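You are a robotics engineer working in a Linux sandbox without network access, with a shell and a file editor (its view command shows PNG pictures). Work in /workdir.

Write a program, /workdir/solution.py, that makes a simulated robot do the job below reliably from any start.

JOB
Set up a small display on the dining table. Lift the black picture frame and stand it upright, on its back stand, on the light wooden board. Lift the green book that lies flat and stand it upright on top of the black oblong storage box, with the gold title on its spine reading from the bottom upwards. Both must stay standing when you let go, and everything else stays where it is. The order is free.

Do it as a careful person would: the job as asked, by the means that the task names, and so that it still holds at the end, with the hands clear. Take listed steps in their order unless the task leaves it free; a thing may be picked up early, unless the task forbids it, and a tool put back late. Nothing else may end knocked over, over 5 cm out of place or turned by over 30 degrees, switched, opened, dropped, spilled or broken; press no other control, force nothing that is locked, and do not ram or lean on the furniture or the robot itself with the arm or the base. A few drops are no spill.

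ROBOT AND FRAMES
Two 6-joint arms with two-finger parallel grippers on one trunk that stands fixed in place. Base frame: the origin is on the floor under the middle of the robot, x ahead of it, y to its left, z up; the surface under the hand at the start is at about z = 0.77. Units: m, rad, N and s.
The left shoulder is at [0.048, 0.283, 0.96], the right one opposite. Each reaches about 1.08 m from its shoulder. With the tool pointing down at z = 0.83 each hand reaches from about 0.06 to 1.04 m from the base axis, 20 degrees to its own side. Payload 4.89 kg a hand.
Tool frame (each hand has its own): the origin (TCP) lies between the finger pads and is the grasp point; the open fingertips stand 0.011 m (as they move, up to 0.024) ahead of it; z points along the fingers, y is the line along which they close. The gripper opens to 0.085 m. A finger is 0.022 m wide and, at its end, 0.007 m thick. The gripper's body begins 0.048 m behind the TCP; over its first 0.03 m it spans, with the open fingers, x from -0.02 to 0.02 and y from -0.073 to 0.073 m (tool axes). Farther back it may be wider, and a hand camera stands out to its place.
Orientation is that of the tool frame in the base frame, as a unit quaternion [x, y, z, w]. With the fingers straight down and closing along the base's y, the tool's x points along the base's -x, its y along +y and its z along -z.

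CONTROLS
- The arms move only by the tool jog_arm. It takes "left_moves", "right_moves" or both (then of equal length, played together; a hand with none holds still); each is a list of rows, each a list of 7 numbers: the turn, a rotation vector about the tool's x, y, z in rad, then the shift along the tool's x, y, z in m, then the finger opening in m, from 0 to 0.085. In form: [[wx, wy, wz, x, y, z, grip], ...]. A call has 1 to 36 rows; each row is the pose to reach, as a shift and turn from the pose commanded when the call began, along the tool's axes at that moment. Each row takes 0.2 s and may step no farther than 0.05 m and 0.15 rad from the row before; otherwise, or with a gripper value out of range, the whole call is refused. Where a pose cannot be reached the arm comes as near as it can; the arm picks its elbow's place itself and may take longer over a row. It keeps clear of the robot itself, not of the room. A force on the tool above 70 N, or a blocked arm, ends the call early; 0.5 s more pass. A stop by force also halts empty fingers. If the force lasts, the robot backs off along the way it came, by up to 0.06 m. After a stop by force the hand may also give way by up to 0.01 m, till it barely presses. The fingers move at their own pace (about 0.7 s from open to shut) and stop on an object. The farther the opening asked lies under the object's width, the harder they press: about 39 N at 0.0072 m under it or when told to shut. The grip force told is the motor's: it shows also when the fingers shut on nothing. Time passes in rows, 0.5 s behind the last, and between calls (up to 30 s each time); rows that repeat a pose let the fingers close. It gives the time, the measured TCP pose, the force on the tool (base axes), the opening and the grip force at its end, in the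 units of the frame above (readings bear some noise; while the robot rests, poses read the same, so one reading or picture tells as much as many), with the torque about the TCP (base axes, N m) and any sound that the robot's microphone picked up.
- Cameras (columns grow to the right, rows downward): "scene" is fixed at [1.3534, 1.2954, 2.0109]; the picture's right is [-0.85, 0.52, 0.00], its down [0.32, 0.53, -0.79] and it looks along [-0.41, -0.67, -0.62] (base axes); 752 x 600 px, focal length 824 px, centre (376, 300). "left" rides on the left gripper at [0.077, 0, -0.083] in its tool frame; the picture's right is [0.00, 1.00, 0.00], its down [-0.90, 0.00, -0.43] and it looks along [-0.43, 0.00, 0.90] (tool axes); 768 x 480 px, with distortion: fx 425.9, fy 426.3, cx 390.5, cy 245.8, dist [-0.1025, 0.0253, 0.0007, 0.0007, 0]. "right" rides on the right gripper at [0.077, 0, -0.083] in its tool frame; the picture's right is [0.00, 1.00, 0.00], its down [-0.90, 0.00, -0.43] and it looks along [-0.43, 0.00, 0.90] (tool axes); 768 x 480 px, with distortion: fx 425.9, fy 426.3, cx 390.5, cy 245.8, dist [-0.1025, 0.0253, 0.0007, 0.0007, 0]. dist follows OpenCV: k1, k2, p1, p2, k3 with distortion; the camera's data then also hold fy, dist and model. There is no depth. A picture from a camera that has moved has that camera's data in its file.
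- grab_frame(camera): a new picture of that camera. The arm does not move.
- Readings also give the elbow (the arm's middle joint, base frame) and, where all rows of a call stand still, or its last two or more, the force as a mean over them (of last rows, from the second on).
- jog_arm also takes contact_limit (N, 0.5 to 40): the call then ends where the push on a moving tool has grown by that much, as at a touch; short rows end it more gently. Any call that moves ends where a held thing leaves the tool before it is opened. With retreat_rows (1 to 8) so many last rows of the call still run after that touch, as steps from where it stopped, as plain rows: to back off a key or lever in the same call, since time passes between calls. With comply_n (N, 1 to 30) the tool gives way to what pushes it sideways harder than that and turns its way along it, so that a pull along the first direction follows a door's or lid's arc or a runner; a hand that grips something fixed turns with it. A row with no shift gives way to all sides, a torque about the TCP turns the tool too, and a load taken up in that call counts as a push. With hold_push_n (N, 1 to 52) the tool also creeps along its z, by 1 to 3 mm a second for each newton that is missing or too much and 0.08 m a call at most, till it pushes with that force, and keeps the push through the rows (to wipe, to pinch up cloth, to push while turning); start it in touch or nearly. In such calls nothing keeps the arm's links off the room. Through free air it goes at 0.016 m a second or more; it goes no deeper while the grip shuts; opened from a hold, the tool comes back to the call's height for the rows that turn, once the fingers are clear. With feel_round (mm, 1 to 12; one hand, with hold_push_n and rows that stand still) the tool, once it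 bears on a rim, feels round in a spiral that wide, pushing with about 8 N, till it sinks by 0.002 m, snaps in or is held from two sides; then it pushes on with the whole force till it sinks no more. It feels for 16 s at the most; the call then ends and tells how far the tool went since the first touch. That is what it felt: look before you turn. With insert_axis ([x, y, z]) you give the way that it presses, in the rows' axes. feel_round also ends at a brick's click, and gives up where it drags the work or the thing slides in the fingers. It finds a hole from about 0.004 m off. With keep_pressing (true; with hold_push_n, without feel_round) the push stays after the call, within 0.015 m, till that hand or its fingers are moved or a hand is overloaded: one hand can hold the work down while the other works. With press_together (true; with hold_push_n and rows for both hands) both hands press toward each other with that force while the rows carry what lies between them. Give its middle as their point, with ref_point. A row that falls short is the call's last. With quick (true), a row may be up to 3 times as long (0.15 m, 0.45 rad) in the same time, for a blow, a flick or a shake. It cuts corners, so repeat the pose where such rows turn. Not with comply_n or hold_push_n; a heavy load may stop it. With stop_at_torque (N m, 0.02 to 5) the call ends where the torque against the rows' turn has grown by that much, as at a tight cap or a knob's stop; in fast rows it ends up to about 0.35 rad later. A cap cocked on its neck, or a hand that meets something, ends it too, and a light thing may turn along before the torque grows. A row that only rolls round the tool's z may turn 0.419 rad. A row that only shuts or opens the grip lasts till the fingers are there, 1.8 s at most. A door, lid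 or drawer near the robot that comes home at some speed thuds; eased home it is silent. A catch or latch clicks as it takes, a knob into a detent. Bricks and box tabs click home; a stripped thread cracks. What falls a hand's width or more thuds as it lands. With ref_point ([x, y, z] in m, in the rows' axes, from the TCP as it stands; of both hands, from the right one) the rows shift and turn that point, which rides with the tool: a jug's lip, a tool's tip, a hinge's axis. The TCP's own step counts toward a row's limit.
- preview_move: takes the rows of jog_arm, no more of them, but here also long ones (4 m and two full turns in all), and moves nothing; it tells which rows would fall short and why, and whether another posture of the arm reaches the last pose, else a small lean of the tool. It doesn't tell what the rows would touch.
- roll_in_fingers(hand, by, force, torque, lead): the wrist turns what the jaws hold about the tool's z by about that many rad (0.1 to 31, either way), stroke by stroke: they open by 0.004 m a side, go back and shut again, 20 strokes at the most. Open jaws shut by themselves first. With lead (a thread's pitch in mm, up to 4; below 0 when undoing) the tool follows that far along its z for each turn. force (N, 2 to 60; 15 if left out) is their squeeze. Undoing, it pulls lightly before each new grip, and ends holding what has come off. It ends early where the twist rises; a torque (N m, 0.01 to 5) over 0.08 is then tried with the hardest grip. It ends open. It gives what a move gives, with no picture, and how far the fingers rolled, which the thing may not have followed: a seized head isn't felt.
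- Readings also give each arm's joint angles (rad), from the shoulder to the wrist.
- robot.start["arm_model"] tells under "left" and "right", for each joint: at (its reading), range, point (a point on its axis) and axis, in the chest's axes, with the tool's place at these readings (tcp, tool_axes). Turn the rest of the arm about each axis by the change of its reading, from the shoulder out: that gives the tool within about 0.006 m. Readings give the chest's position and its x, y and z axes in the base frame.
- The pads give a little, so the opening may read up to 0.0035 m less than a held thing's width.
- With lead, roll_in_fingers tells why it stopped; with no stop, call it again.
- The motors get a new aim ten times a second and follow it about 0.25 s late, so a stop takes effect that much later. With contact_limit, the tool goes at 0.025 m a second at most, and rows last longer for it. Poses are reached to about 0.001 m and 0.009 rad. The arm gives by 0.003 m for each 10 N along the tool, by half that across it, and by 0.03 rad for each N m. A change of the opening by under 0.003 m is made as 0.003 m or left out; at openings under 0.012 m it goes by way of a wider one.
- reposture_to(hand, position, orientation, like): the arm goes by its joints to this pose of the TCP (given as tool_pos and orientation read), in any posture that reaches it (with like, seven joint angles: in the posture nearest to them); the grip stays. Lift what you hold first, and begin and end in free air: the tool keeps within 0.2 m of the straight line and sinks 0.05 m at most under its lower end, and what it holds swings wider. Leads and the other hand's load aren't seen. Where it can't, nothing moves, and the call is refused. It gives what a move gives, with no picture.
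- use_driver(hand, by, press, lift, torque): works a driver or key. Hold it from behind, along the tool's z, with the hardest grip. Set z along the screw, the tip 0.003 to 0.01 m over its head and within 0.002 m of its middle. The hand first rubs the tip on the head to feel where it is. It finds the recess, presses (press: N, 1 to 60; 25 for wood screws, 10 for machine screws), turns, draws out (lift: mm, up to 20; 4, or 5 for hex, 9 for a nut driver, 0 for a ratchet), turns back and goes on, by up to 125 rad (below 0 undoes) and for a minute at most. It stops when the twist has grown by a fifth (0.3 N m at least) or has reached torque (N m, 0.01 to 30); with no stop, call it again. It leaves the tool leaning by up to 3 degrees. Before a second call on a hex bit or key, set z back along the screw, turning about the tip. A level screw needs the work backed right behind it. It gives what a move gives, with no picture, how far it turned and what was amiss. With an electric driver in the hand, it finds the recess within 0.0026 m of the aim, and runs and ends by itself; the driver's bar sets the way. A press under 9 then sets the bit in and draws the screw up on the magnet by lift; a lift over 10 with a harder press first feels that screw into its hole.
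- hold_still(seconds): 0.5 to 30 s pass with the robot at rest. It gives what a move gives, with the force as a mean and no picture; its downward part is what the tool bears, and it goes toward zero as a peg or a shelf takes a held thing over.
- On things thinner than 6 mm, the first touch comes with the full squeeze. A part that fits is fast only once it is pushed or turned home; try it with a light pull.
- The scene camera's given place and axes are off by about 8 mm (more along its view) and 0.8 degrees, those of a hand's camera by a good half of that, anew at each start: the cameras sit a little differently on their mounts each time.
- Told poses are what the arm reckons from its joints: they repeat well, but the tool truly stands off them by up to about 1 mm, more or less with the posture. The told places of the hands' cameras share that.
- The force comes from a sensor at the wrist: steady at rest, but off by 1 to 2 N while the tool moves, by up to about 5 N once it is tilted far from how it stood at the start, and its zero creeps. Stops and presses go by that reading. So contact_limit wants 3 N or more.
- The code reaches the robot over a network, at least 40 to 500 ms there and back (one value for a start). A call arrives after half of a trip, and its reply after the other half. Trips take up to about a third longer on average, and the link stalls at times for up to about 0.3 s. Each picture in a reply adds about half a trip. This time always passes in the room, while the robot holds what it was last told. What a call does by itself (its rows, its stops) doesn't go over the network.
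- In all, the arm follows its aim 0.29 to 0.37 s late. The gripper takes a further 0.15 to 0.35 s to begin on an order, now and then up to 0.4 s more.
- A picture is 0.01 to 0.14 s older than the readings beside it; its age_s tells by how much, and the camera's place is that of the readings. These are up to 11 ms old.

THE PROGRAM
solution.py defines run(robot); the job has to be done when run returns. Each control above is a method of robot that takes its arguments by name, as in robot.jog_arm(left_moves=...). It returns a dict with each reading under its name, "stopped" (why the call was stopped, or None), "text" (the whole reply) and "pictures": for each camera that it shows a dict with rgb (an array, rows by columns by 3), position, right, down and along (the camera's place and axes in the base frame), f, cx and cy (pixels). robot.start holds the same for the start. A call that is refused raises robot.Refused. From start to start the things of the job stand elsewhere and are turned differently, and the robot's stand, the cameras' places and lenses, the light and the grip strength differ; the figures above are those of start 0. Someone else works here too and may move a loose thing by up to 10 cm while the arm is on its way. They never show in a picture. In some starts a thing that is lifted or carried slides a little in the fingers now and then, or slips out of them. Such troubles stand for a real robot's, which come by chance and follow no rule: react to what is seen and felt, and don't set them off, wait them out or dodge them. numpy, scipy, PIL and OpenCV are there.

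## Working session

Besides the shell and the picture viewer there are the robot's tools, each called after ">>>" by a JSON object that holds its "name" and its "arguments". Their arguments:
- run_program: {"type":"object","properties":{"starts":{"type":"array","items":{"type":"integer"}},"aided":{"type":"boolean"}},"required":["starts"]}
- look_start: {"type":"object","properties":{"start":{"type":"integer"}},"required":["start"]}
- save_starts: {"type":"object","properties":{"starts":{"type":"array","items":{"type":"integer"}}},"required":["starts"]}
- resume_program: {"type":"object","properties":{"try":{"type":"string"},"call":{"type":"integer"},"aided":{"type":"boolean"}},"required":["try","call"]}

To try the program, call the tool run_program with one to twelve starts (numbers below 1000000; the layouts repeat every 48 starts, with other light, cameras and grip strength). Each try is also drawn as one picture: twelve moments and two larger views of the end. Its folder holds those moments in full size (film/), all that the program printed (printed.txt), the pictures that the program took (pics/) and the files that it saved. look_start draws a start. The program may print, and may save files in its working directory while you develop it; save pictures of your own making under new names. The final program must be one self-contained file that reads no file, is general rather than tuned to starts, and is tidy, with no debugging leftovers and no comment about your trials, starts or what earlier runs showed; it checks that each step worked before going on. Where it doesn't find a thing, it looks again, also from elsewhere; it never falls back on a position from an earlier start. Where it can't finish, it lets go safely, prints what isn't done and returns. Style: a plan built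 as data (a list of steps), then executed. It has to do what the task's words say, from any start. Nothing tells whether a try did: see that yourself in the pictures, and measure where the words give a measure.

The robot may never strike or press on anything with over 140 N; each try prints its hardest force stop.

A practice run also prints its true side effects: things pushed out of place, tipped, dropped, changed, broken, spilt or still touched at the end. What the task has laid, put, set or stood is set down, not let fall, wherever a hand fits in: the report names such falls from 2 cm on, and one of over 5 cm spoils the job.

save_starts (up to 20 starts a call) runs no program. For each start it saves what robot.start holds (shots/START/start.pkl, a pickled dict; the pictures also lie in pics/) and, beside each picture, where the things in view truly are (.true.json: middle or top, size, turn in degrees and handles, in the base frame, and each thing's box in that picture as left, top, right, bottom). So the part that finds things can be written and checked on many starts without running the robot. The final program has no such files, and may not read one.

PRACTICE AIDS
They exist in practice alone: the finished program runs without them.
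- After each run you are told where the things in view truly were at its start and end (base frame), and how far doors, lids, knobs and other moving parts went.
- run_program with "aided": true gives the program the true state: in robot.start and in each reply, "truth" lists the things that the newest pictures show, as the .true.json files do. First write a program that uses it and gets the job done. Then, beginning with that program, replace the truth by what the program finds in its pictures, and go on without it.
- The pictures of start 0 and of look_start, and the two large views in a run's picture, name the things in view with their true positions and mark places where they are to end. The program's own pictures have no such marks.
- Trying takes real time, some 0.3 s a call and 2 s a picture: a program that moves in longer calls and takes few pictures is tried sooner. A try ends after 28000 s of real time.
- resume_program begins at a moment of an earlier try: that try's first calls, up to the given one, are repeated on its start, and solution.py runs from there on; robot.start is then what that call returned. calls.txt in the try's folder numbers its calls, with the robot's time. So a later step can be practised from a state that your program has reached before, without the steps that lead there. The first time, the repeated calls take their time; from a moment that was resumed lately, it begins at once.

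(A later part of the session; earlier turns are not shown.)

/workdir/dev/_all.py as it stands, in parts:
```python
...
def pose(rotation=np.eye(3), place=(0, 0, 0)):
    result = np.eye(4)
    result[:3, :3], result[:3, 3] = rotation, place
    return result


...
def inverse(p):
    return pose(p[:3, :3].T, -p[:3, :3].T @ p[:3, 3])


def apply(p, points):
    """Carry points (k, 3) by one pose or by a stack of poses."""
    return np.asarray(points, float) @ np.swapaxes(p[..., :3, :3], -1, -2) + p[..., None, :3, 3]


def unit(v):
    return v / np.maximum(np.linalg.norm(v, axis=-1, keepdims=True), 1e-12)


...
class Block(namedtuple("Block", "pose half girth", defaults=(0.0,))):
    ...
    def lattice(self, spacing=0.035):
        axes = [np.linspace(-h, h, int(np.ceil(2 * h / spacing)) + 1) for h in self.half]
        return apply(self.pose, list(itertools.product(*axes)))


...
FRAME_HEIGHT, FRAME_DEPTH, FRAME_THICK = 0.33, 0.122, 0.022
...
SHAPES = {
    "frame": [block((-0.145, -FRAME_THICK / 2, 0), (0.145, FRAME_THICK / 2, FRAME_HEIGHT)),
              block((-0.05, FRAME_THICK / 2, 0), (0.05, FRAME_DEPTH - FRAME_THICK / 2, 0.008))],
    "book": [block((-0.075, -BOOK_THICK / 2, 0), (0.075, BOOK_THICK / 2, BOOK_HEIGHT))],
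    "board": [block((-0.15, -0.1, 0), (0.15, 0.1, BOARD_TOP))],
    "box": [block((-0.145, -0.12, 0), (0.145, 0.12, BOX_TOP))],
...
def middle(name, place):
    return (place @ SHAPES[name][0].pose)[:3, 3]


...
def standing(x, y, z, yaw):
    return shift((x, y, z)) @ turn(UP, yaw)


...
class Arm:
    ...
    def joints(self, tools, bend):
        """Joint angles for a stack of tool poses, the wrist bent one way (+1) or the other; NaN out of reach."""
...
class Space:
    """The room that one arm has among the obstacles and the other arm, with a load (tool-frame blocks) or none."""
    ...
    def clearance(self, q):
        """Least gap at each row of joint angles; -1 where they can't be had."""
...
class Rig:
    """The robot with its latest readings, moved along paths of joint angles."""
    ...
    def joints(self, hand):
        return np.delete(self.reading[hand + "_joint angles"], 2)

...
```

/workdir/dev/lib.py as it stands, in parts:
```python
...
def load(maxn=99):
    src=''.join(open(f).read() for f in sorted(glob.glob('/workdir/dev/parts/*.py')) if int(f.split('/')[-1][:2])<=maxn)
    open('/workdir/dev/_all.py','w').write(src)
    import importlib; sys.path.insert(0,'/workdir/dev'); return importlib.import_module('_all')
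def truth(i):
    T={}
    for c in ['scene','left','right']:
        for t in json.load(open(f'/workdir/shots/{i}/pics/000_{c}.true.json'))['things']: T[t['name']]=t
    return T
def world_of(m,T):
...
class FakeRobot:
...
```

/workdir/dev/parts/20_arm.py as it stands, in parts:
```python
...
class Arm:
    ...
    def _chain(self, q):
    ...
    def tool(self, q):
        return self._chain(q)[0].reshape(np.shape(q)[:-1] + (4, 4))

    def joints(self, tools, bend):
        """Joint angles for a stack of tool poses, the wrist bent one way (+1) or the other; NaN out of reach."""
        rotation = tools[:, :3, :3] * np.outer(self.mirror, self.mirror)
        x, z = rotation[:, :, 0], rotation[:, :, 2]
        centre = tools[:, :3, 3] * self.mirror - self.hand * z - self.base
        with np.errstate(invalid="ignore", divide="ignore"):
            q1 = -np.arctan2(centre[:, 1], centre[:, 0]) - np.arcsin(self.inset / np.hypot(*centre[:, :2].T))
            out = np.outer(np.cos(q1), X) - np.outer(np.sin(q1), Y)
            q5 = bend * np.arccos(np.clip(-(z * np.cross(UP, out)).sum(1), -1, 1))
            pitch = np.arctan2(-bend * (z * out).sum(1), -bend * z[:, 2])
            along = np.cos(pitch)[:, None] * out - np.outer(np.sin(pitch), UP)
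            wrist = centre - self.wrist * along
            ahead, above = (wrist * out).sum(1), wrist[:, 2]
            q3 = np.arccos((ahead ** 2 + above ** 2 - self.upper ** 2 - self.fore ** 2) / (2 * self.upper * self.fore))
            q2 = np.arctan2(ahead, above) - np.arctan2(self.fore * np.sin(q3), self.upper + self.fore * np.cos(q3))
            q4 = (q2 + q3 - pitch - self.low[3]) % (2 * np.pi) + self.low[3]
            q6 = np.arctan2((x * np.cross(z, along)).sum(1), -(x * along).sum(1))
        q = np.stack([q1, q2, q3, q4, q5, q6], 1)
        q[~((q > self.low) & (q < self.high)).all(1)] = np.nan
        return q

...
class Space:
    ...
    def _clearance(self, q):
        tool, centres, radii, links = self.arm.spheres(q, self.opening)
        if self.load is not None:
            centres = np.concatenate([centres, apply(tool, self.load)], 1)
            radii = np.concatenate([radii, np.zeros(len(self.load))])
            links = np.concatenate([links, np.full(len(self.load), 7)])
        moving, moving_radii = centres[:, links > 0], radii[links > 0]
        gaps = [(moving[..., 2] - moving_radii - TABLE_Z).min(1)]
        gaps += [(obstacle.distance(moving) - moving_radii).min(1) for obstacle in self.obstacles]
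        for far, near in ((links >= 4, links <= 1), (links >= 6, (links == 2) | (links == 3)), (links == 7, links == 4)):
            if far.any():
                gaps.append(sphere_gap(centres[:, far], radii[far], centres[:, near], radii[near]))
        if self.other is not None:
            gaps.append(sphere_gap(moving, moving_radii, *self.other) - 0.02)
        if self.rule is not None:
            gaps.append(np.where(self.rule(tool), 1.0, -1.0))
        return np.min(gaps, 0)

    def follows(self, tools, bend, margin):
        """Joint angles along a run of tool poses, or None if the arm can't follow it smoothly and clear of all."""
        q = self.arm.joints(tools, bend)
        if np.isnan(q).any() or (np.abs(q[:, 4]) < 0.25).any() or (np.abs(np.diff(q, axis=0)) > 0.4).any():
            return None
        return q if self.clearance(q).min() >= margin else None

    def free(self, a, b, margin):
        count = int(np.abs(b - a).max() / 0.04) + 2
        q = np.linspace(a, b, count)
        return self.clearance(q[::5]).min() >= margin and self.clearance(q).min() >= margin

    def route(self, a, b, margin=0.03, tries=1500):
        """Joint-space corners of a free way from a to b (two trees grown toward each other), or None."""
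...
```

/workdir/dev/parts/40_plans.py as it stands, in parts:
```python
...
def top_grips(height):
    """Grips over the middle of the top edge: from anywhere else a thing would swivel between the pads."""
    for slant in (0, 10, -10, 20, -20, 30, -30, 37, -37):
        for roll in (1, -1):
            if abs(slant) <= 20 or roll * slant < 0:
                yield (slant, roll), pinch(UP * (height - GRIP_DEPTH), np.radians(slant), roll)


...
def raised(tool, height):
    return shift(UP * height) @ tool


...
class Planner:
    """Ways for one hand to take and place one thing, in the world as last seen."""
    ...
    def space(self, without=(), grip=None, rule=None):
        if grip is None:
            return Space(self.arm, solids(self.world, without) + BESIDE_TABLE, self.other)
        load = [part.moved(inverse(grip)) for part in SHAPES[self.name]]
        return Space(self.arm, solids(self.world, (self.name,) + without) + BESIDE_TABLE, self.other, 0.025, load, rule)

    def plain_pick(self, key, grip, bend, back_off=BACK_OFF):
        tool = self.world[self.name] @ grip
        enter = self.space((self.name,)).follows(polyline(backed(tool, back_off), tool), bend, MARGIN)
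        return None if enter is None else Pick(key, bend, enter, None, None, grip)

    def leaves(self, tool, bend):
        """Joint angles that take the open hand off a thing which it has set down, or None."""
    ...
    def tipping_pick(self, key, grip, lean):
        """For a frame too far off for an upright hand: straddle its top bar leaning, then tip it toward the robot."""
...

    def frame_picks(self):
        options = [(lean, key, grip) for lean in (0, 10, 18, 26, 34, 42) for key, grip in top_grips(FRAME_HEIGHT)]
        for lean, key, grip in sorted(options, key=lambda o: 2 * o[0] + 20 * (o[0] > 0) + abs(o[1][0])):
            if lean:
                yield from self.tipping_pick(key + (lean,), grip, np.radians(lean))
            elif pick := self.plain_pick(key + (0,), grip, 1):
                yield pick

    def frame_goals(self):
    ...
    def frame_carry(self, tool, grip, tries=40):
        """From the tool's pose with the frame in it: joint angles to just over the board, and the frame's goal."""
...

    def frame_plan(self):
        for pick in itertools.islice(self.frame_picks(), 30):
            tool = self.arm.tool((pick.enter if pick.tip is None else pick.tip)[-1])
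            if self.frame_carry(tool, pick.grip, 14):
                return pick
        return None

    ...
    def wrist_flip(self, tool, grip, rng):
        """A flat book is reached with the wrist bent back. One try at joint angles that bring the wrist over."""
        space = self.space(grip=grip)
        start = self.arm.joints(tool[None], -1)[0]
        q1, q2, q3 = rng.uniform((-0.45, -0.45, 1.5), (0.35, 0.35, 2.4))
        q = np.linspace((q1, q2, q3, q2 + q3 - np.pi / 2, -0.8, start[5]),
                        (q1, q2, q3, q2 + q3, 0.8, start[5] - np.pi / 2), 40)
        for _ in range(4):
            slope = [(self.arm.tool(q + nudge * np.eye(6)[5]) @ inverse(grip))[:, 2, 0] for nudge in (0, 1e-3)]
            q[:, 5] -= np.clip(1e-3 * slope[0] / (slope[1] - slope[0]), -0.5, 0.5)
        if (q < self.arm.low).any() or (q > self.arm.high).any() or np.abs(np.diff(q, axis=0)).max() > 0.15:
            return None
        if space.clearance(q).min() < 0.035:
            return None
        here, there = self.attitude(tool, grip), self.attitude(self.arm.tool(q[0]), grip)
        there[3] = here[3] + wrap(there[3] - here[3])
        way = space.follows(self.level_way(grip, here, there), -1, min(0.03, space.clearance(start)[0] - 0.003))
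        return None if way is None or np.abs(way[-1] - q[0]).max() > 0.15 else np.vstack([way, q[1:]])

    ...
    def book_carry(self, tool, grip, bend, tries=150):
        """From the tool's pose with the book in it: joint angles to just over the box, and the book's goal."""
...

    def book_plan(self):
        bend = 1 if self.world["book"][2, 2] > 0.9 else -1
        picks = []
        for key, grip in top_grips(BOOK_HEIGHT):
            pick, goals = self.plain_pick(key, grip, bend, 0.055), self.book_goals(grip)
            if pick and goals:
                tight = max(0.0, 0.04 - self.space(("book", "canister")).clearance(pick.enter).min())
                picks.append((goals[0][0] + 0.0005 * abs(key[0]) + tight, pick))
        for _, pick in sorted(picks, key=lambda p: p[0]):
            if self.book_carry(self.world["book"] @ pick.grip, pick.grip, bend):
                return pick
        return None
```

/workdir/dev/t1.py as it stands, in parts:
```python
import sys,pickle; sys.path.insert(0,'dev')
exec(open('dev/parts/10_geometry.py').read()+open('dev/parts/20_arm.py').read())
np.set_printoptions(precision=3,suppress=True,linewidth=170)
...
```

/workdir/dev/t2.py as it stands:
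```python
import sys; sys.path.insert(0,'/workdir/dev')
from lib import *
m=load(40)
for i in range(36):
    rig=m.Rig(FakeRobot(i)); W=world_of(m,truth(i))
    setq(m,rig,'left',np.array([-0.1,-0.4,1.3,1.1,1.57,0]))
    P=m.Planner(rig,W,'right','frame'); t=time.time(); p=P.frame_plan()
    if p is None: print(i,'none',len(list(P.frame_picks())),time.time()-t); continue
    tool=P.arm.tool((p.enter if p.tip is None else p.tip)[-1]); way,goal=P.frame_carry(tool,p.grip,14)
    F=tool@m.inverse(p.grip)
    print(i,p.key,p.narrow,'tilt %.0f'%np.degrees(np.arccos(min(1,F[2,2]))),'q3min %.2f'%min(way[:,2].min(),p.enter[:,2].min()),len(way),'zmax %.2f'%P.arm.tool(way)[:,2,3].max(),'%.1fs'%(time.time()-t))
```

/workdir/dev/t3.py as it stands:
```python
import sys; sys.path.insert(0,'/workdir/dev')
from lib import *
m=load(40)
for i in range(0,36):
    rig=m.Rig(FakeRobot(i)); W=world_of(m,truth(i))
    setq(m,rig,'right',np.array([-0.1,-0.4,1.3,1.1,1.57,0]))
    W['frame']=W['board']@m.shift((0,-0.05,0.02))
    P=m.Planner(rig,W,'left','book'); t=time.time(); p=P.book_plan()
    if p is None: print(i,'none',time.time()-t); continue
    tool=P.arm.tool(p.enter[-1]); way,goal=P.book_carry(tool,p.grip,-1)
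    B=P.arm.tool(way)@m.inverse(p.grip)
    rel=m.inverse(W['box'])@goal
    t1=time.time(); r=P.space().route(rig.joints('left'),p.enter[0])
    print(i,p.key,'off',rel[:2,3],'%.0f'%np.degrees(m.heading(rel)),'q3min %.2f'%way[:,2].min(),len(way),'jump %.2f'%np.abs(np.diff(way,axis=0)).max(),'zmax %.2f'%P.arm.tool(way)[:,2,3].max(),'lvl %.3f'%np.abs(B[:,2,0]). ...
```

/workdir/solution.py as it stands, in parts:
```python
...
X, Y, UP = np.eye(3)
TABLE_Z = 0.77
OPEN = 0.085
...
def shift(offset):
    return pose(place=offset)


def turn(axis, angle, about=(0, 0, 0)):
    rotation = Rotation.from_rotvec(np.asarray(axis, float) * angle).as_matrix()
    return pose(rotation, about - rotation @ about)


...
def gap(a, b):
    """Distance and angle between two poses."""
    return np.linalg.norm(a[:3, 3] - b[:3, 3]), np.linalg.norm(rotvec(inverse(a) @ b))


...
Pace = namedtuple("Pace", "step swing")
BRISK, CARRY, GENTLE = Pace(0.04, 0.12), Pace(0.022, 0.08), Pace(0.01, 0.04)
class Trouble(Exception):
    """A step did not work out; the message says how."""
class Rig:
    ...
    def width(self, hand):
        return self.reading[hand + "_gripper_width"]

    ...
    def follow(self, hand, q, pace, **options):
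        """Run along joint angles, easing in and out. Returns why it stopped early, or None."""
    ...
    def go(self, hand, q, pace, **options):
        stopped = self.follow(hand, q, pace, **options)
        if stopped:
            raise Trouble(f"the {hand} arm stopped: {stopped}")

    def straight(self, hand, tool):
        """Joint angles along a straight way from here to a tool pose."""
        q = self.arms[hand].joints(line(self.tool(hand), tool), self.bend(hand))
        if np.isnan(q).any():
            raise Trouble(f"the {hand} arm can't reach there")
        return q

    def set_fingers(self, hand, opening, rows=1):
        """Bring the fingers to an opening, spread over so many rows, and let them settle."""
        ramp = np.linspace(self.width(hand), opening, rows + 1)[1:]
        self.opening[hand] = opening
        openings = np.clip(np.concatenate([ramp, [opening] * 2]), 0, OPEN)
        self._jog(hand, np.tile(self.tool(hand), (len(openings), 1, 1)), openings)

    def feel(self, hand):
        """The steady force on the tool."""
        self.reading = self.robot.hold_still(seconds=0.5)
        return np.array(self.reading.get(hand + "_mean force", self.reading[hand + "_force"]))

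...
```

```bash
cd /workdir; python3 - <<'E'
p='dev/parts/40_plans.py'; s=open(p).read()
s=s.replace("""        q1, q2, q3 = rng.uniform((-0.45, -0.45, 1.5), (0.35, 0.35, 2.4))
""","""        q1, q2, q3, pitch = rng.uniform((-0.45, -0.45, 1.5, 0), (0.35, 0.35, 2.4, 0.5))
""").replace("(q1, q2, q3, q2 + q3, 0.8, start[5] - np.pi / 2), 40)","(q1, q2, q3, q2 + q3 - pitch, 0.8, start[5] + np.pi / 2 - pitch), 40)")
open(p,'w').write(s)
E
python3 dev/t3.py
```

```text
0 (10, 1) off [0. 0.] -90 q3min 0.68 89 jump 0.10 zmax 1.20 lvl 0.000 1.9s 3 0.6
1 (-20, 1) off [0. 0.] 0 q3min 0.73 104 jump 0.09 zmax 1.20 lvl 0.000 1.9s 3 0.2
2 (-10, 1) off [0. 0.] -90 q3min 0.64 99 jump 0.09 zmax 1.20 lvl 0.000 1.0s 3 0.3
3 (10, 1) off [0. 0.] 105 q3min 0.65 91 jump 0.10 zmax 1.20 lvl 0.000 1.5s 4 0.3
4 (-20, 1) off [0. 0.] -90 q3min 0.57 110 jump 0.09 zmax 1.21 lvl 0.000 1.3s 3 0.3
5 (0, 1) off [0. 0.] -75 q3min 0.75 95 jump 0.09 zmax 1.21 lvl 0.000 3.5s 5 0.3
6 (0, 1) off [0. 0.] 90 q3min 1.00 89 jump 0.10 zmax 1.22 lvl 0.000 3.0s 4 0.3
7 (10, 1) off [0. 0.] 90 q3min 0.58 89 jump 0.12 zmax 1.22 lvl 0.000 2.6s 4 0.4
8 (0, 1) off [0. 0.] 180 q3min 0.51 91 jump 0.09 zmax 1.19 lvl 0.000 5.4s 5 0.3
9 (0, 1) off [0. 0.] 90 q3min 1.06 88 jump 0.09 zmax 1.20 lvl 0.000 0.9s 3 0.2
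10 (-10, 1) off [0. 0.] 0 q3min 0.73 120 jump 0.08 zmax 1.20 lvl 0.000 0.8s 4 0.2
11 (0, 1) off [0. 0.] 0 q3min 0.94 87 jump 0.10 zmax 1.20 lvl 0.000 0.8s 3 0.3
12 (10, 1) off [0. 0.] -0 q3min 1.11 93 jump 0.11 zmax 1.22 lvl 0.000 2.4s 7 0.3
13 (0, 1) off [0. 0.] 180 q3min 0.66 87 jump 0.10 zmax 1.20 lvl 0.000 1.2s 5 0.2
14 (0, 1) off [0. 0.] 45 q3min 0.79 90 jump 0.09 zmax 1.15 lvl 0.000 1.0s 3 0.2
15 (-20, -1) off [0. 0.] 120 q3min 0.58 122 jump 0.08 zmax 1.24 lvl 0.000 1.5s 3 0.2
16 (0, 1) off [0. 0.] -90 q3min 0.87 86 jump 0.10 zmax 1.20 lvl 0.000 0.9s 4 0.2
17 (10, 1) off [0. 0.] 180 q3min 0.67 88 jump 0.12 zmax 1.22 lvl 0.000 2.6s 5 0.2
18 (0, 1) off [0. 0.] 180 q3min 0.67 91 jump 0.10 zmax 1.22 lvl 0.000 3.6s 3 0.2
19 (0, 1) off [0. 0.] 180 q3min 0.80 86 jump 0.10 zmax 1.20 lvl 0.000 1.7s 3 0.4
20 (-20, 1) off [0. 0.] -165 q3min 0.54 94 jump 0.11 zmax 1.27 lvl 0.000 4.8s 5 0.1
21 (20, 1) off [0. 0.] 180 q3min 0.69 90 jump 0.10 zmax 1.26 lvl 0.000 1.4s 4 0.2
22 (20, 1) off [0. 0.] -75 q3min 0.53 92 jump 0.10 zmax 1.26 lvl 0.000 1.8s 4 0.3
23 (10, 1) off [0. 0.] -90 q3min 0.89 92 jump 0.10 zmax 1.20 lvl 0.000 1.5s 6 0.6
24 (10, 1) off [0. 0.] -0 q3min 0.77 88 jump 0.10 zmax 1.20 lvl 0.000 0.9s 3 0.3
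25 (-10, 1) off [0. 0.] 90 q3min 0.61 109 jump 0.09 zmax 1.20 lvl 0.000 1.1s 4 0.2
26 (-37, 1) off [0. 0.] 180 q3min 0.63 86 jump 0.13 zmax 1.27 lvl 0.000 3.7s 4 0.2
27 (10, 1) off [0. 0.] 0 q3min 0.66 89 jump 0.10 zmax 1.20 lvl 0.000 1.1s 4 0.3
28 (0, 1) off [0. 0.] -90 q3min 0.69 92 jump 0.09 zmax 1.26 lvl 0.000 2.1s 3 0.2
29 (-10, 1) off [0. 0.] -90 q3min 0.62 98 jump 0.09 zmax 1.20 lvl 0.000 0.9s 4 0.2
30 (0, 1) off [0. 0.] 180 q3min 0.71 90 jump 0.08 zmax 1.19 lvl 0.000 3.3s 6 0.2
31 (0, 1) off [0. 0.] -0 q3min 0.61 87 jump 0.10 zmax 1.20 lvl 0.000 1.0s 4 0.3
32 (0, 1) off [0. 0.] -90 q3min 0.74 86 jump 0.10 zmax 1.20 lvl 0.000 1.0s 4 0.5
33 (0, 1) off [0. 0.] 180 q3min 0.66 88 jump 0.09 zmax 1.27 lvl 0.000 3.1s 3 0.3
34 (-10, 1) off [0. 0.] -90 q3min 0.78 114 jump 0.08 zmax 1.20 lvl 0.000 1.0s 4 0.3
35 (0, 1) off [0. 0.] 90 q3min 0.63 104 jump 0.09 zmax 1.21 lvl 0.000 3.4s 5 0.2
```

```bash
cd /workdir; cat > dev/t4.py <<'E'
import sys; sys.path.insert(0,'/workdir/dev')
from lib import *
m=load(40)
MOUNT=m.pose(np.array([[0,-0.9026,-0.4305],[1,0,0],[0,-0.4305,0.9026]]),(0.077,0,-0.083))
def aimed(eye,target):
    z=m.unit(np.array(target,float)-eye); x=m.unit(np.cross(m.UP,z))
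    return m.pose(np.stack([x,np.cross(z,x),z],1),eye)
Ws=[world_of(m,truth(i)) for i in range(36)]
pts={n:np.concatenate([m.apply(W[n],m.SHAPES[n][0].lattice(0.15)) for W in Ws]) for n in ('frame','board','box','book')}
def cover(C):
    out=[]
    for n,p in pts.items():
        c=m.apply(m.inverse(C),p); u=390+426*c[:,0]/c[:,2]; v=246+426*c[:,1]/c[:,2]
        ok=(u>0)&(u<768)&(v>0)&(v<480)&~((v>325)&((np.abs(u-170)<80)|(np.abs(u-630)<80)))
        out.append(ok.mean())
    return np.array(out)
rig=m.Rig(FakeRobot(0)); rng=np.random.default_rng(0)
for h,s,w in (('right',-1,[2,2,1,1]),('left',1,[1.5,1.5,1.5,2])):
    res=[]
    for k in range(4000):
        eye=np.round(rng.uniform((0.15,0.25,1.35),(0.45,0.55,1.55))*(1,s,1),2); tg=np.round(rng.uniform((0.5,-0.3,0.8),(0.9,0.3,0.8)),2)
        C=aimed(eye,tg); q=rig.arms[h].joints((C@m.inverse(MOUNT))[None],1)[0]
        if np.isnan(q).any() or q[2]<0.6 or m.Space(rig.arms[h],[]).clearance(q)[0]<0.05: continue
        c=cover(C); res.append((c@w,eye,tg,c,q))
    res.sort(key=lambda r:-r[0])
    for r in res[:5]: print(h,*r)
E
python3 dev/t4.py
```

```text
right 5.882716049382716 [ 0.16 -0.53  1.53] [ 0.86 -0.21  0.8 ] [0.998 0.994 0.9   1.   ] [-1.799 -0.358  0.688  0.099  1.283 -2.262]
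right 5.858796296296297 [ 0.2  -0.54  1.49] [ 0.86 -0.08  0.8 ] [0.985 0.957 0.975 1.   ] [-1.482 -0.406  0.939  0.316  1.212 -2.13 ]
right 5.854938271604938 [ 0.19 -0.54  1.53] [ 0.83 -0.01  0.8 ] [0.963 0.966 0.997 1.   ] [-1.552 -0.291  0.663  0.111  1.258 -2.285]
right 5.843364197530864 [ 0.21 -0.51  1.54] [ 0.79 -0.08  0.8 ] [0.953 0.983 0.972 1.   ] [-1.246 -0.304  0.709  0.3    1.259 -1.9  ]
right 5.8317901234567895 [ 0.19 -0.55  1.42] [ 0.84 -0.14  0.8 ] [0.981 0.968 0.934 1.   ] [-1.598 -0.551  1.249  0.437  1.203 -2.209]
left 6.5 [0.17 0.54 1.38] [ 0.72 -0.09  0.8 ] [1. 1. 1. 1.] [-1.853 -0.624  1.334  0.231  1.36  -2.758]
left 6.5 [0.17 0.51 1.51] [ 0.75 -0.14  0.8 ] [1. 1. 1. 1.] [-1.904 -0.391  0.697 -0.106  1.405 -2.781]
left 6.5 [0.19 0.51 1.48] [ 0.78 -0.19  0.8 ] [1. 1. 1. 1.] [-1.662 -0.441  0.897  0.046  1.3   -2.589]
left 6.5 [0.18 0.54 1.51] [ 0.65 -0.01  0.8 ] [1. 1. 1. 1.] [-1.594 -0.372  0.798  0.15   1.353 -2.488]
left 6.498263888888889 [0.19 0.42 1.5 ] [ 0.75 -0.17  0.8 ] [0.999 1.    1.    1.   ] [-1.461 -0.509  0.823  0.037  1.258 -2.316]
```

```bash
cd /workdir; sed -i 's/or q\[2\]<0.6 or/or q[2]<0.7 or abs(q[0])>0.55 or q[1]<-0.45 or/; s/range(4000)/range(12000)/; s/res\[:5\]/res[:4]/; s/(0.15,0.25,1.35)/(0.25,0.2,1.35)/' dev/t4.py; python3 dev/t4.py
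```

```text
right 5.666666666666667 [ 0.26 -0.4   1.54] [ 0.78 -0.15  0.8 ] [0.971 0.958 0.81  0.998] [-0.435 -0.271  0.848  0.716  1.404 -0.871]
right 5.665895061728395 [ 0.41 -0.52  1.51] [0.64 0.   0.8 ] [0.913 0.926 0.997 0.991] [-0.544 -0.013  0.711  0.668  1.342 -1.702]
right 5.659722222222221 [ 0.28 -0.41  1.54] [ 0.77 -0.15  0.8 ] [0.968 0.966 0.809 0.984] [-0.421 -0.226  0.821  0.718  1.415 -0.9  ]
right 5.6496913580246915 [ 0.27 -0.4   1.54] [ 0.81 -0.16  0.8 ] [0.979 0.935 0.821 1.   ] [-0.425 -0.256  0.845  0.743  1.401 -0.83 ]
left 6.494791666666667 [0.28 0.42 1.52] [ 0.7 -0.1  0.8] [0.997 1.    1.    1.   ] [-0.516 -0.3    0.899  0.651  1.272 -1.399]
left 6.493055555555555 [0.26 0.41 1.54] [ 0.71 -0.11  0.8 ] [0.995 1.    1.    1.   ] [-0.524 -0.286  0.801  0.574  1.273 -1.372]
left 6.486689814814815 [0.26 0.39 1.53] [ 0.68 -0.12  0.8 ] [0.994 1.    0.997 1.   ] [-0.409 -0.31   0.873  0.646  1.292 -1.279]
left 6.483217592592593 [0.39 0.48 1.52] [ 0.74 -0.09  0.8 ] [0.997 1.    0.992 1.   ] [-0.508 -0.053  0.716  0.676  1.268 -1.526]
```

```bash
cd /workdir; python3 - <<'E'
p='dev/parts/20_arm.py'; s=open(p).read()
s=s.replace("""        count = int(np.abs(b - a).max() / 0.04) + 2
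        q = np.linspace(a, b, count)
""","""        # A straight wrist can only be passed through, briskly: there the tool's pose doesn't fix the joints.
        if min(abs(a[4]), abs(b[4])) < 0.35 or (a[4] * b[4] < 0 and np.abs(b - a).max() > abs(b[4] - a[4])):
            return False
        q = np.linspace(a, b, int(np.abs(b - a).max() / 0.04) + 2)
""")
s=s.replace("""        gaps = [(moving[..., 2] - moving_radii - TABLE_Z).min(1)]
""","""        gaps = [(moving[..., 2] - moving_radii - TABLE_Z).min(1), self.arm.outreach(q) - 0.06]
""")
s=s.replace("""    def joints(self, tools, bend):""","""    def outreach(self, q):
        \"\"\"How far the wrist stands out from the arm's upright axis.\"\"\"
        _, side, _, _, centre, _, _ = self._chain(q)
        return ((centre - self.base) * np.cross(side, UP)).sum(1)

    def joints(self, tools, bend):""")
s=s.replace("(np.abs(q[:, 4]) < 0.25).any()","(np.abs(q[:, 4]) < 0.37).any()")
open(p,'w').write(s)
p='dev/parts/40_plans.py'; s=open(p).read()
s=s.replace("""    def frame_plan(self):
        for pick in itertools.islice(self.frame_picks(), 30):""","""    def frame_plan(self, favourite):
        for pick in itertools.islice(self.frame_picks(favourite), 60):""")
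s=s.replace("def frame_picks(self):","def frame_picks(self, favourite=None):")
s=s.replace("""        options = [(lean, key, grip) for lean in (0, 10, 18, 26, 34, 42) for key, grip in top_grips(FRAME_HEIGHT)]
        for lean, key, grip in sorted(options, key=lambda o: 2 * o[0] + 20 * (o[0] > 0) + abs(o[1][0])):
            if lean:
                yield from self.tipping_pick(key + (lean,), grip, np.radians(lean))
            elif pick := self.plain_pick(key + (0,), grip, 1):
                yield pick
""","""        options = {(slant, roll, lean): grip for lean in (0, 10, 18, 26, 34, 42)
                   for (slant, roll), grip in top_grips(FRAME_HEIGHT)}
        for key in sorted(options, key=lambda k: (k != favourite, abs(k[0]) + 2 * k[2] + 20 * (k[2] > 0))):
            if key[2]:
                yield from itertools.islice(self.tipping_pick(key, options[key], np.radians(key[2])), 3)
            elif pick := self.plain_pick(key, options[key], 1):
                yield pick
""")
s=s.replace("def book_plan(self):","def book_plan(self, favourite):")
s=s.replace("picks.append((goals[0][0] + 0.0005 * abs(key[0]) + tight, pick))","picks.append((goals[0][0] + 0.0005 * abs(key[0]) + tight - 0.03 * (key == favourite), pick))")
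s+='''    def plan(self, favourite=None):
        return (self.frame_plan if self.name == "frame" else self.book_plan)(favourite)

    def carry(self, tool, grip, bend):
        return self.frame_carry(tool, grip) if self.name == "frame" else self.book_carry(tool, grip, bend)

'''
open(p,'w').write(s)
E
cat > dev/aided1.py <<'E'
import pickle
np.set_printoptions(precision=3,suppress=True,linewidth=170)
MOUNT=pose(np.array([[0,-0.9026,-0.4305],[1,0,0],[0,-0.4305,0.9026]]),(0.077,0,-0.083))
def aimed(eye,target):
    z=unit(np.array(target,float)-eye); x=unit(np.cross(UP,z))
    return pose(np.stack([x,np.cross(z,x),z],1),eye)
POSTS={'right':((0.30,-0.40,1.50),(0.76,-0.14,0.8)),'left':((0.30,0.42,1.50),(0.70,-0.08,0.8))}
class Work:
    def __init__(s,robot):
        s.rig=Rig(robot); s.world={}; s.log=[]; s.update(robot.start['truth'])
    def update(s,T):
        W=s.world
        for t in T:
            n=t['name'];a=np.radians(t['yaw']); old=dict(W)
            if n=='standing picture': W['frame']=standing(*t['centre'][:2],t['foot_top_z'][0],a)@shift((0,-0.05,0))
            if n=='board': W['board']=standing(*t['top'][:2],0.77,a)
            if n=='black storage box': W['box']=standing(*t['centre'][:2],0.77,a)
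            if n=='tea canister': W['canister']=standing(*t['centre'][:2],0.77,0)
            if n=='book':
                if t['tilt']>45: W['book']=shift(t['centre'])@pose(np.array([[0,0,-1],[1,0,0],[0,-1,0.]]))@shift((0,0,-0.1))
                else: W['book']=shift(t['centre'])@turn(UP,a+np.pi/2)@shift((0,0,-0.1))
            if n in ('board','black storage box','tea canister'):
                for k in old:
                    if gap(old[k],W[k])[0]>0.005: print('   MOVED',k,old[k][:2,3],W[k][:2,3])
    def look(s,tag):
        pics={}; T={}
        for c in ('scene','left','right'):
            rep=s.rig.robot.grab_frame(camera=c); p=dict(rep['pictures'][c]); p['rgb']=cv2.imencode('.png',p['rgb'])[1]; pics[c]=p
            for t in rep['truth']: T[t['name']]=t
        s.update(T.values())
        s.log.append(dict(tag=tag,pictures=pics,truth=T,reading={k:v for k,v in s.rig.reading.items() if k not in('pictures','truth','text')},grip=getattr(s,'grip',None)))
        pickle.dump(s.log,open('looks.pkl','wb'))
        print('look',tag,s.rig.reading['clock'],[(n[:5],t['centre'],t['yaw'],t['tilt']) for n,t in T.items() if n in('book','standing picture')])
    def show(s,h,tag):
        l=s.rig.reading; print(' ',tag,l['clock'],l['stopped'],'p',l[h+'_tool_pos'],'F',l[h+'_force'],'T',l[h+'_wrist_torque'],'w',l[h+'_gripper_width'],l[h+'_grasp_force'])
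    def travel(s,h,q):
        for _ in range(3):
            way=Planner(s.rig,s.world,h,None).space().route(s.rig.joints(h),q)
            if way is None: raise Trouble('no route')
            st=s.rig.follow(h,np.array(way[1:]),BRISK)
            if not st: return
            print('travel stopped',st,s.rig.joints(h),np.array(way))
        raise Trouble('travel')
    def post(s,h,eye,target):
        s.travel(h,s.rig.arms[h].joints((aimed(eye,target)@inverse(MOUNT))[None],1)[0])
    def job(s,h,name,base):
        rig=s.rig; key=None
        for k in range(4):
            P=Planner(rig,s.world,h,name); pick=P.plan(key)
            if pick is None: raise Trouble('no pick')
            key=pick.key
            if k and gap(rig.tool(h),P.arm.tool(pick.enter[0]))[0]<0.015 and np.abs(rig.joints(h)-pick.enter[0]).max()<0.3: break
            print('pick',key,pick.narrow); s.travel(h,pick.enter[0]); s.look(name+' waiting')
        st=rig.follow(h,pick.enter,GENTLE,contact_limit=6); s.show(h,'entered')
        if st: raise Trouble(st)
        s.look(name+' entered')
        if pick.tip is not None:
            rig.set_fingers(h,pick.narrow+0.004,4); s.show(h,'narrow')
            rig.go(h,pick.tip,GENTLE); s.show(h,'tipped'); s.look(name+' tipped')
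        rig.set_fingers(h,0.0,6); s.show(h,'closed'); s.grip=grip=pick.grip
        if rig.width(h)<0.015: raise Trouble('empty')
        way,goal=P.carry(rig.tool(h),grip,pick.bend)
        rig.go(h,way[:5],GENTLE); s.show(h,'lifted'); s.look(name+' lifted')
        b0=s.world[base].copy()
        st=rig.follow(h,way[5:],CARRY); s.show(h,'carried'); s.look(name+' carried')
        if st: raise Trouble(st)
        if gap(b0,s.world[base])[0]>0.005:
            way,goal=P.carry(rig.tool(h),grip,1); rig.go(h,way,CARRY); s.look(name+' carried')
        st=rig.follow(h,rig.straight(h,raised(goal@grip,-0.015)),Pace(0.004,0.04),contact_limit=9); s.show(h,'lowered'); print('    dz',rig.tool(h)[2,3]-(goal@grip)[2,3])
        s.look(name+' lowered')
        rig.set_fingers(h,OPEN,8); s.show(h,'opened'); s.grip=None
        rig.go(h,P.leaves(rig.tool(h),1),CARRY); s.look(name+' left')
        s.post(h,*POSTS[h]); s.look(name+' done')
def run(robot):
    w=Work(robot)
    try:
        for h in POSTS: w.post(h,*POSTS[h])
        w.look('survey')
        w.job('right','frame','board')
        c=middle('book',w.world['book']); w.post('left',c+(0,0.27,0.22),c+(0,0.05,0)); w.look('spine')
        w.job('left','book','box')
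    except Trouble as e:
        print('TROUBLE',e); w.rig.feel('left'); w.look('trouble')
E
cat dev/parts/[1234]*.py dev/aided1.py > solution.py; sed -i 's/book_plan()/book_plan(None)/' dev/t3.py; sed -i 's/frame_plan()/frame_plan(None)/' dev/t2.py;  python3 dev/t3.py | awk '{print $1,$2,$3,$(NF-1),$NF}' | tr '\n' ';'; python3 dev/t2.py | grep none
```

```text
0 (10, 1) 4 0.5;1 (-20, 1) 4 0.4;2 (-10, 1) 4 0.4;3 (10, 1) 4 0.5;4 (-20, 1) 4 0.6;5 (0, 1) 4 0.6;6 (0, 1) 4 0.6;7 (10, 1) 4 0.6;8 (0, 1) 4 0.3;9 (0, 1) 4 0.3;10 (-10, 1) 4 0.2;11 (0, 1) 3 0.4;12 (10, 1) 5 0.3;13 (0, 1) 4 0.2;14 (0, 1) 4 0.2;15 (-20, -1) 4 0.2;16 (0, 1) 3 0.3;17 (10, 1) 4 0.3;18 (0, 1) 3 0.5;19 (0, 1) 4 0.5;20 (-20, 1) 5 0.2;21 (20, 1) 4 0.2;22 (20, 1) 4 0.2;23 (10, 1) 5 0.5;24 (10, 1) 3 0.3;25 (-10, 1) 4 0.2;26 (-37, 1) 4 0.1;27 (10, 1) 4 0.3;28 (0, 1) 4 0.3;29 (-10, 1) 4 0.2;30 (0, 1) 4 0.2;31 (0, 1) 4 0.3;32 (0, 1) 3 0.3;33 (0, 1) 3 0.2;34 (-10, 1) 3 0.2;35 (0, 1) 5 0.2;16 none 6 0.44022607803344727
18 none 16 0.5650684833526611
```

>>> {"name": "run_program", "arguments": {"starts": [21,24,10,0], "aided": true}}

```text
start 21: the program ran to its end; ended at 64 s after 51 calls; force stops 0; side effects: none; picture: runs/005_start21/film.png
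truly, at the start (base frame, m): standing picture middle [0.933, -0.316, 0.935], turned 102.0 degrees; board top [0.544, -0.25, 0.79], turned 136.0 degrees; book middle [0.52, 0.18, 0.933], turned -179.0 degrees; black storage box middle [0.86, 0.074, 0.832], turned 180.0 degrees; tea canister middle [0.52, 0.18, 0.837], turned 180.0 degrees; wooden board middle [0.544, -0.25, 0.78], turned 136.0 degrees
truly, at the end (base frame, m): standing picture middle [0.544, -0.25, 0.955], turned 136.0 degrees; board top [0.544, -0.25, 0.79], turned 136.0 degrees; book middle [0.52, 0.18, 0.933], turned -179.0 degrees; black storage box middle [0.86, 0.074, 0.832], turned 180.0 degrees; tea canister lid middle [0.52, 0.18, 0.913], turned 180.0 degrees; tea canister middle [0.52, 0.18, 0.837], turned 180.0 degrees; wooden board middle [0.544, -0.25, 0.78], turned 136.0 degrees
26, -0.04] w 0.0853 0.1
look frame entered 15.7 [('stand', [0.933, -0.316, 0.935], 102.0, 0), ('book', [0.52, 0.18, 0.933], -179.0, 90)]
  narrow 19.1 None p [0.9817, -0.3057, 1.079] F [0.9, 0.6, 1.2] T [-0.09, 0.25, -0.03] w 0.0559 0.0
  tipped 22.0 None p [0.9058, -0.3218, 1.0962] F [2.3, 1.0, 1.6] T [-0.03, 0.19, -0.03] w 0.0564 1.5
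look frame tipped 22.0 [('stand', [0.901, -0.323, 0.943], 102.0, 11), ('book', [0.52, 0.18, 0.933], -179.0, 90)]
  closed 25.8 None p [0.9059, -0.3216, 1.0969] F [2.4, 0.5, 2.9] T [-0.03, 0.17, -0.02] w 0.0219 35.5
  lifted 28.2 None p [0.9054, -0.3222, 1.1453] F [0.5, 0.0, -6.9] T [-0.05, 0.29, -0.02] w 0.0219 35.7
look frame lifted 28.2 [('stand', [0.892, -0.326, 0.993], 102.0, 14), ('book', [0.52, 0.18, 0.933], -179.0, 90)]
  carried 33.1 None p [0.5784, -0.2145, 1.1308] F [-0.2, -0.1, -5.9] T [0.05, 0.06, 0.0] w 0.0219 35.4
look frame carried 33.1 [('stand', [0.544, -0.249, 0.979], 136.0, 1), ('book', [0.52, 0.18, 0.933], -179.0, 90)]
  lowered 36.2 stopped in row 10 (right hand): the force on the tool changed by as much as was asked; the commanded pose now lies on the row's line, as far along as the tool got p [0.5788, -0.2144, 1.1065] F [-0.5, 0.4, -3.8] T [0.01, 0.0, 0.0] w 0.0219 35.1
    dz 0.007500000000000062
look frame lowered 36.2 [('stand', [0.544, -0.25, 0.955], 136.0, 0), ('book', [0.52, 0.18, 0.933], -179.0, 90)]
  opened 39.7 None p [0.5786, -0.2144, 1.106] F [0.1, 0.0, 0.2] T [0.02, 0.02, 0.0] w 0.0853 0.1
look frame left 42.1 [('stand', [0.544, -0.25, 0.955], 136.0, 0), ('book', [0.52, 0.18, 0.933], -179.0, 90)]
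look frame done 47.0 [('stand', [0.544, -0.25, 0.955], 136.0, 0), ('book', [0.52, 0.18, 0.933], -179.0, 90)]
look spine 50.6 [('stand', [0.544, -0.25, 0.955], 136.0, 0), ('book', [0.52, 0.18, 0.933], -179.0, 90)]
pick (20, 1) None
travel stopped the arm left its way [ 0.901  0.342  2.229  1.051 -2.625 -1.529] [[-0.319 -0.115  1.794  1.567  1.248 -1.909]
 [ 0.914  0.345  2.231  1.044 -2.659 -1.521]
 [ 0.896  0.297  2.291  1.017 -2.816 -1.571]]
travel stopped the arm left its way [ 0.899  0.34   2.231  1.052 -2.623 -1.529] [[ 0.901  0.342  2.229  1.051 -2.625 -1.529]
 [ 0.896  0.297  2.291  1.017 -2.816 -1.571]]
travel stopped the arm left its way [ 0.899  0.34   2.231  1.052 -2.623 -1.529] [[ 0.899  0.34   2.231  1.052 -2.623 -1.529]
 [ 0.896  0.297  2.291  1.017 -2.816 -1.571]]
TROUBLE travel
look trouble 63.2 [('stand', [0.544, -0.25, 0.955], 136.0, 0), ('book', [0.52, 0.18, 0.933], -179.0, 90)]

start 24: the program ran to its end; ended at 111 s after 75 calls; force stops 0; side effects: none; picture: runs/005_start24/film.png
truly, at the start (base frame, m): standing picture middle [1.047, -0.061, 0.935], turned -80.0 degrees; board top [0.575, -0.337, 0.79], turned 99.0 degrees; book middle [0.52, 0.23, 0.933], turned -179.0 degrees; black storage box middle [0.856, 0.31, 0.832], turned -47.0 degrees; tea canister middle [0.52, 0.23, 0.837], turned 180.0 degrees; wooden board middle [0.575, -0.337, 0.78], turned 99.0 degrees
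truly, at the end (base frame, m): standing picture middle [0.572, -0.334, 0.955], turned -81.0 degrees; board top [0.575, -0.337, 0.79], turned 99.0 degrees; book middle [0.863, 0.302, 0.995], turned 43.0 degrees; black storage box middle [0.856, 0.31, 0.832], turned -47.0 degrees
8.8 [('stand', [0.574, -0.335, 0.985], -81.0, 1), ('book', [0.52, 0.23, 0.933], -179.0, 90)]
  lowered 42.4 stopped in row 11 (right hand): the force on the tool changed by as much as was asked; the commanded pose now lies on the row's line, as far along as the tool got p [0.5257, -0.3444, 1.1013] F [-0.6, -0.1, -5.0] T [0.09, -0.01, 0.03] w 0.022 35.8
    dz 0.0022999999999999687
look frame lowered 42.4 [('stand', [0.573, -0.335, 0.956], -81.0, 1), ('book', [0.52, 0.23, 0.933], -179.0, 90)]
  opened 47.2 None p [0.5251, -0.3449, 1.1] F [0.3, -0.4, 0.0] T [0.06, 0.04, 0.02] w 0.0847 0.0
look frame left 49.6 [('stand', [0.572, -0.334, 0.955], -81.0, 0), ('book', [0.52, 0.23, 0.933], -179.0, 90)]
look frame done 54.9 [('stand', [0.572, -0.334, 0.955], -81.0, 0), ('book', [0.52, 0.23, 0.933], -179.0, 90)]
look spine 58.8 [('stand', [0.572, -0.334, 0.955], -81.0, 0), ('book', [0.52, 0.23, 0.933], -179.0, 90)]
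pick (10, 1) None
look book waiting 68.6 [('stand', [0.572, -0.334, 0.955], -81.0, 0), ('book', [0.52, 0.23, 0.933], -179.0, 90)]
  entered 73.8 None p [0.442, 0.2298, 0.9337] F [-4.1, 1.6, 2.8] T [-0.03, 0.36, -0.29] w 0.0851 0.1
look book entered 73.8 [('stand', [0.572, -0.334, 0.955], -81.0, 0), ('book', [0.52, 0.23, 0.933], -179.0, 90)]
  closed 78.1 None p [0.4418, 0.2298, 0.9332] F [-4.5, 1.4, 3.0] T [-0.01, 0.38, -0.27] w 0.026 37.2
  lifted 81.4 None p [0.4413, 0.2302, 0.9726] F [-3.3, 1.4, -2.4] T [-0.01, 0.77, -0.24] w 0.026 37.5
look book lifted 81.4 [('stand', [0.572, -0.334, 0.955], -81.0, 0), ('book', [0.52, 0.23, 0.972], 105.0, 90)]
  carried 95.5 None p [0.8571, 0.309, 1.1038] F [0.3, 0.3, -5.6] T [0.02, 0.03, -0.02] w 0.026 37.6
look book carried 95.5 [('stand', [0.572, -0.334, 0.955], -81.0, 0), ('book', [0.862, 0.303, 1.022], 43.0, 4)]
  lowered 99.0 stopped in row 10 (left hand): the force on the tool changed by as much as was asked; the commanded pose now lies on the row's line, as far along as the tool got p [0.8555, 0.3096, 1.0813] F [0.8, -1.0, -2.0] T [0.26, 0.03, -0.01] w 0.026 37.5
    dz 0.007299999999999862
look book lowered 99.0 [('stand', [0.572, -0.334, 0.955], -81.0, 0), ('book', [0.861, 0.304, 1.0], 43.0, 4)]
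  opened 103.2 None p [0.8557, 0.3096, 1.0816] F [0.1, -0.9, 0.7] T [0.18, 0.02, 0.02] w 0.0847 0.1
look book left 105.6 [('stand', [0.572, -0.334, 0.955], -81.0, 0), ('book', [0.863, 0.302, 0.995], 43.0, 0)]
look book done 110.3 [('stand', [0.572, -0.334, 0.955], -81.0, 0), ('book', [0.863, 0.302, 0.995], 43.0, 0)]

start 10: the program ran to its end; ended at 116 s after 77 calls; force stops 0; side effects: none; picture: runs/005_start10/film.png
truly, at the start (base frame, m): standing picture middle [1.054, -0.232, 0.935], turned 51.0 degrees; board top [0.639, -0.334, 0.79], turned -33.0 degrees; book middle [0.52, 0.18, 0.933], turned -179.0 degrees; black storage box middle [0.88, 0.35, 0.832], turned 176.0 degrees; tea canister middle [0.52, 0.18, 0.837], turned 180.0 degrees; wooden board middle [0.639, -0.334, 0.78], turned -33.0 degrees
truly, at the end (base frame, m): standing picture middle [0.638, -0.331, 0.955], turned 147.0 degrees; board top [0.639, -0.334, 0.79], turned -33.0 degrees; book middle [0.881, 0.349, 0.995], turned -94.0 degrees; black storage box middle [0.88, 0.35, 0.832], turned 176.0 degrees
', [0.637, -0.332, 0.979], 147.0, 2), ('book', [0.52, 0.18, 0.933], -179.0, 90)]
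  lowered 41.5 stopped in row 9 (right hand): the force on the tool changed by as much as was asked; the commanded pose now lies on the row's line, as far along as the tool got p [0.6667, -0.2928, 1.1093] F [0.5, 0.5, -7.0] T [-0.09, 0.02, -0.02] w 0.0221 32.0
    dz 0.010299999999999976
look frame lowered 41.5 [('stand', [0.639, -0.334, 0.958], 147.0, 1), ('book', [0.52, 0.18, 0.933], -179.0, 90)]
  opened 47.0 None p [0.6666, -0.2927, 1.1093] F [0.6, 0.6, -0.2] T [-0.11, 0.06, -0.02] w 0.0851 0.2
look frame left 49.5 [('stand', [0.638, -0.331, 0.955], 147.0, 0), ('book', [0.52, 0.18, 0.933], -179.0, 90)]
look frame done 53.6 [('stand', [0.638, -0.331, 0.955], 147.0, 0), ('book', [0.52, 0.18, 0.933], -179.0, 90)]
look spine 57.4 [('stand', [0.638, -0.331, 0.955], 147.0, 0), ('book', [0.52, 0.18, 0.933], -179.0, 90)]
pick (-10, 1) None
look book waiting 65.9 [('stand', [0.638, -0.331, 0.955], 147.0, 0), ('book', [0.52, 0.18, 0.933], -179.0, 90)]
  entered 70.5 None p [0.4412, 0.1804, 0.9333] F [2.8, -0.3, 1.6] T [0.05, 0.19, -0.11] w 0.0851 0.2
look book entered 70.5 [('stand', [0.638, -0.331, 0.955], 147.0, 0), ('book', [0.52, 0.18, 0.933], -179.0, 90)]
  closed 74.7 None p [0.4411, 0.1806, 0.933] F [3.1, -0.5, 1.1] T [0.05, 0.15, -0.08] w 0.0259 31.7
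  lifted 77.7 None p [0.4406, 0.1799, 0.9724] F [4.1, -0.4, -4.4] T [0.06, 0.5, -0.14] w 0.0259 31.4
look book lifted 77.7 [('stand', [0.638, -0.331, 0.955], 147.0, 0), ('book', [0.52, 0.179, 0.973], 135.0, 90)]
  carried 96.8 None p [0.8805, 0.3499, 1.1043] F [-0.1, -0.4, -4.8] T [0.04, -0.02, 0.01] w 0.0259 32.0
look book carried 96.8 [('stand', [0.638, -0.331, 0.955], 147.0, 0), ('book', [0.88, 0.349, 1.008], -94.0, 1)]
  lowered 99.6 stopped in row 8 (left hand): the force on the tool changed by as much as was asked; the commanded pose now lies on the row's line, as far along as the tool got p [0.8796, 0.3499, 1.0914] F [-0.1, -0.4, -2.1] T [0.06, -0.01, 0.01] w 0.0259 31.8
    dz 0.01739999999999986
look book lowered 99.6 [('stand', [0.638, -0.331, 0.955], 147.0, 0), ('book', [0.88, 0.349, 0.995], -94.0, 0)]
  opened 103.7 None p [0.8799, 0.3498, 1.0911] F [0.3, 0.1, 1.0] T [-0.01, 0.05, -0.02] w 0.0851 0.0
look book left 106.0 [('stand', [0.638, -0.331, 0.955], 147.0, 0), ('book', [0.881, 0.349, 0.995], -94.0, 0)]
look book done 115.7 [('stand', [0.638, -0.331, 0.955], 147.0, 0), ('book', [0.881, 0.349, 0.995], -94.0, 0)]

start 0: the program ran to its end; ended at 24 s after 19 calls; force stops 0; side effects: none; picture: runs/005_start0/film.png
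truly, at the start (base frame, m): standing picture middle [0.906, -0.077, 0.935], turned -92.0 degrees; board top [0.545, -0.216, 0.79], turned -40.0 degrees; book middle [0.52, 0.23, 0.933], turned -179.0 degrees; black storage box middle [0.881, 0.292, 0.832], turned 80.0 degrees; tea canister middle [0.52, 0.23, 0.837], turned 180.0 degrees; wooden board middle [0.545, -0.216, 0.78], turned -40.0 degrees
truly, at the end (base frame, m): standing picture middle [0.905, -0.068, 0.935], turned -93.0 degrees; board top [0.545, -0.216, 0.79], turned -40.0 degrees; book middle [0.52, 0.23, 0.933], turned -179.0 degrees; black storage box middle [0.881, 0.292, 0.832], turned 80.0 degrees
look survey 6.2 [('stand', [0.906, -0.077, 0.935], -92.0, 0), ('book', [0.52, 0.23, 0.933], -179.0, 90)]
pick (-30, 1, 0) None
look frame waiting 11.8 [('stand', [0.906, -0.077, 0.935], -92.0, 0), ('book', [0.52, 0.23, 0.933], -179.0, 90)]
  entered 16.2 None p [0.8564, -0.0756, 1.0784] F [-1.0, -2.1, 0.7] T [0.22, -0.13, -0.1] w 0.0851 0.0
look frame entered 16.2 [('stand', [0.906, -0.077, 0.935], -92.0, 0), ('book', [0.52, 0.23, 0.933], -179.0, 90)]
  closed 20.4 None p [0.8559, -0.0759, 1.0785] F [-0.8, -2.1, 1.3] T [0.19, -0.05, -0.09] w 0.022 38.2
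TROUBLE the right arm stopped: stopped in row 8 (right hand): the held thing left the tool; the commanded pose is now the measured one
look trouble 23.9 [('stand', [0.905, -0.068, 0.935], -93.0, 0), ('book', [0.52, 0.23, 0.933], -179.0, 90)]
```

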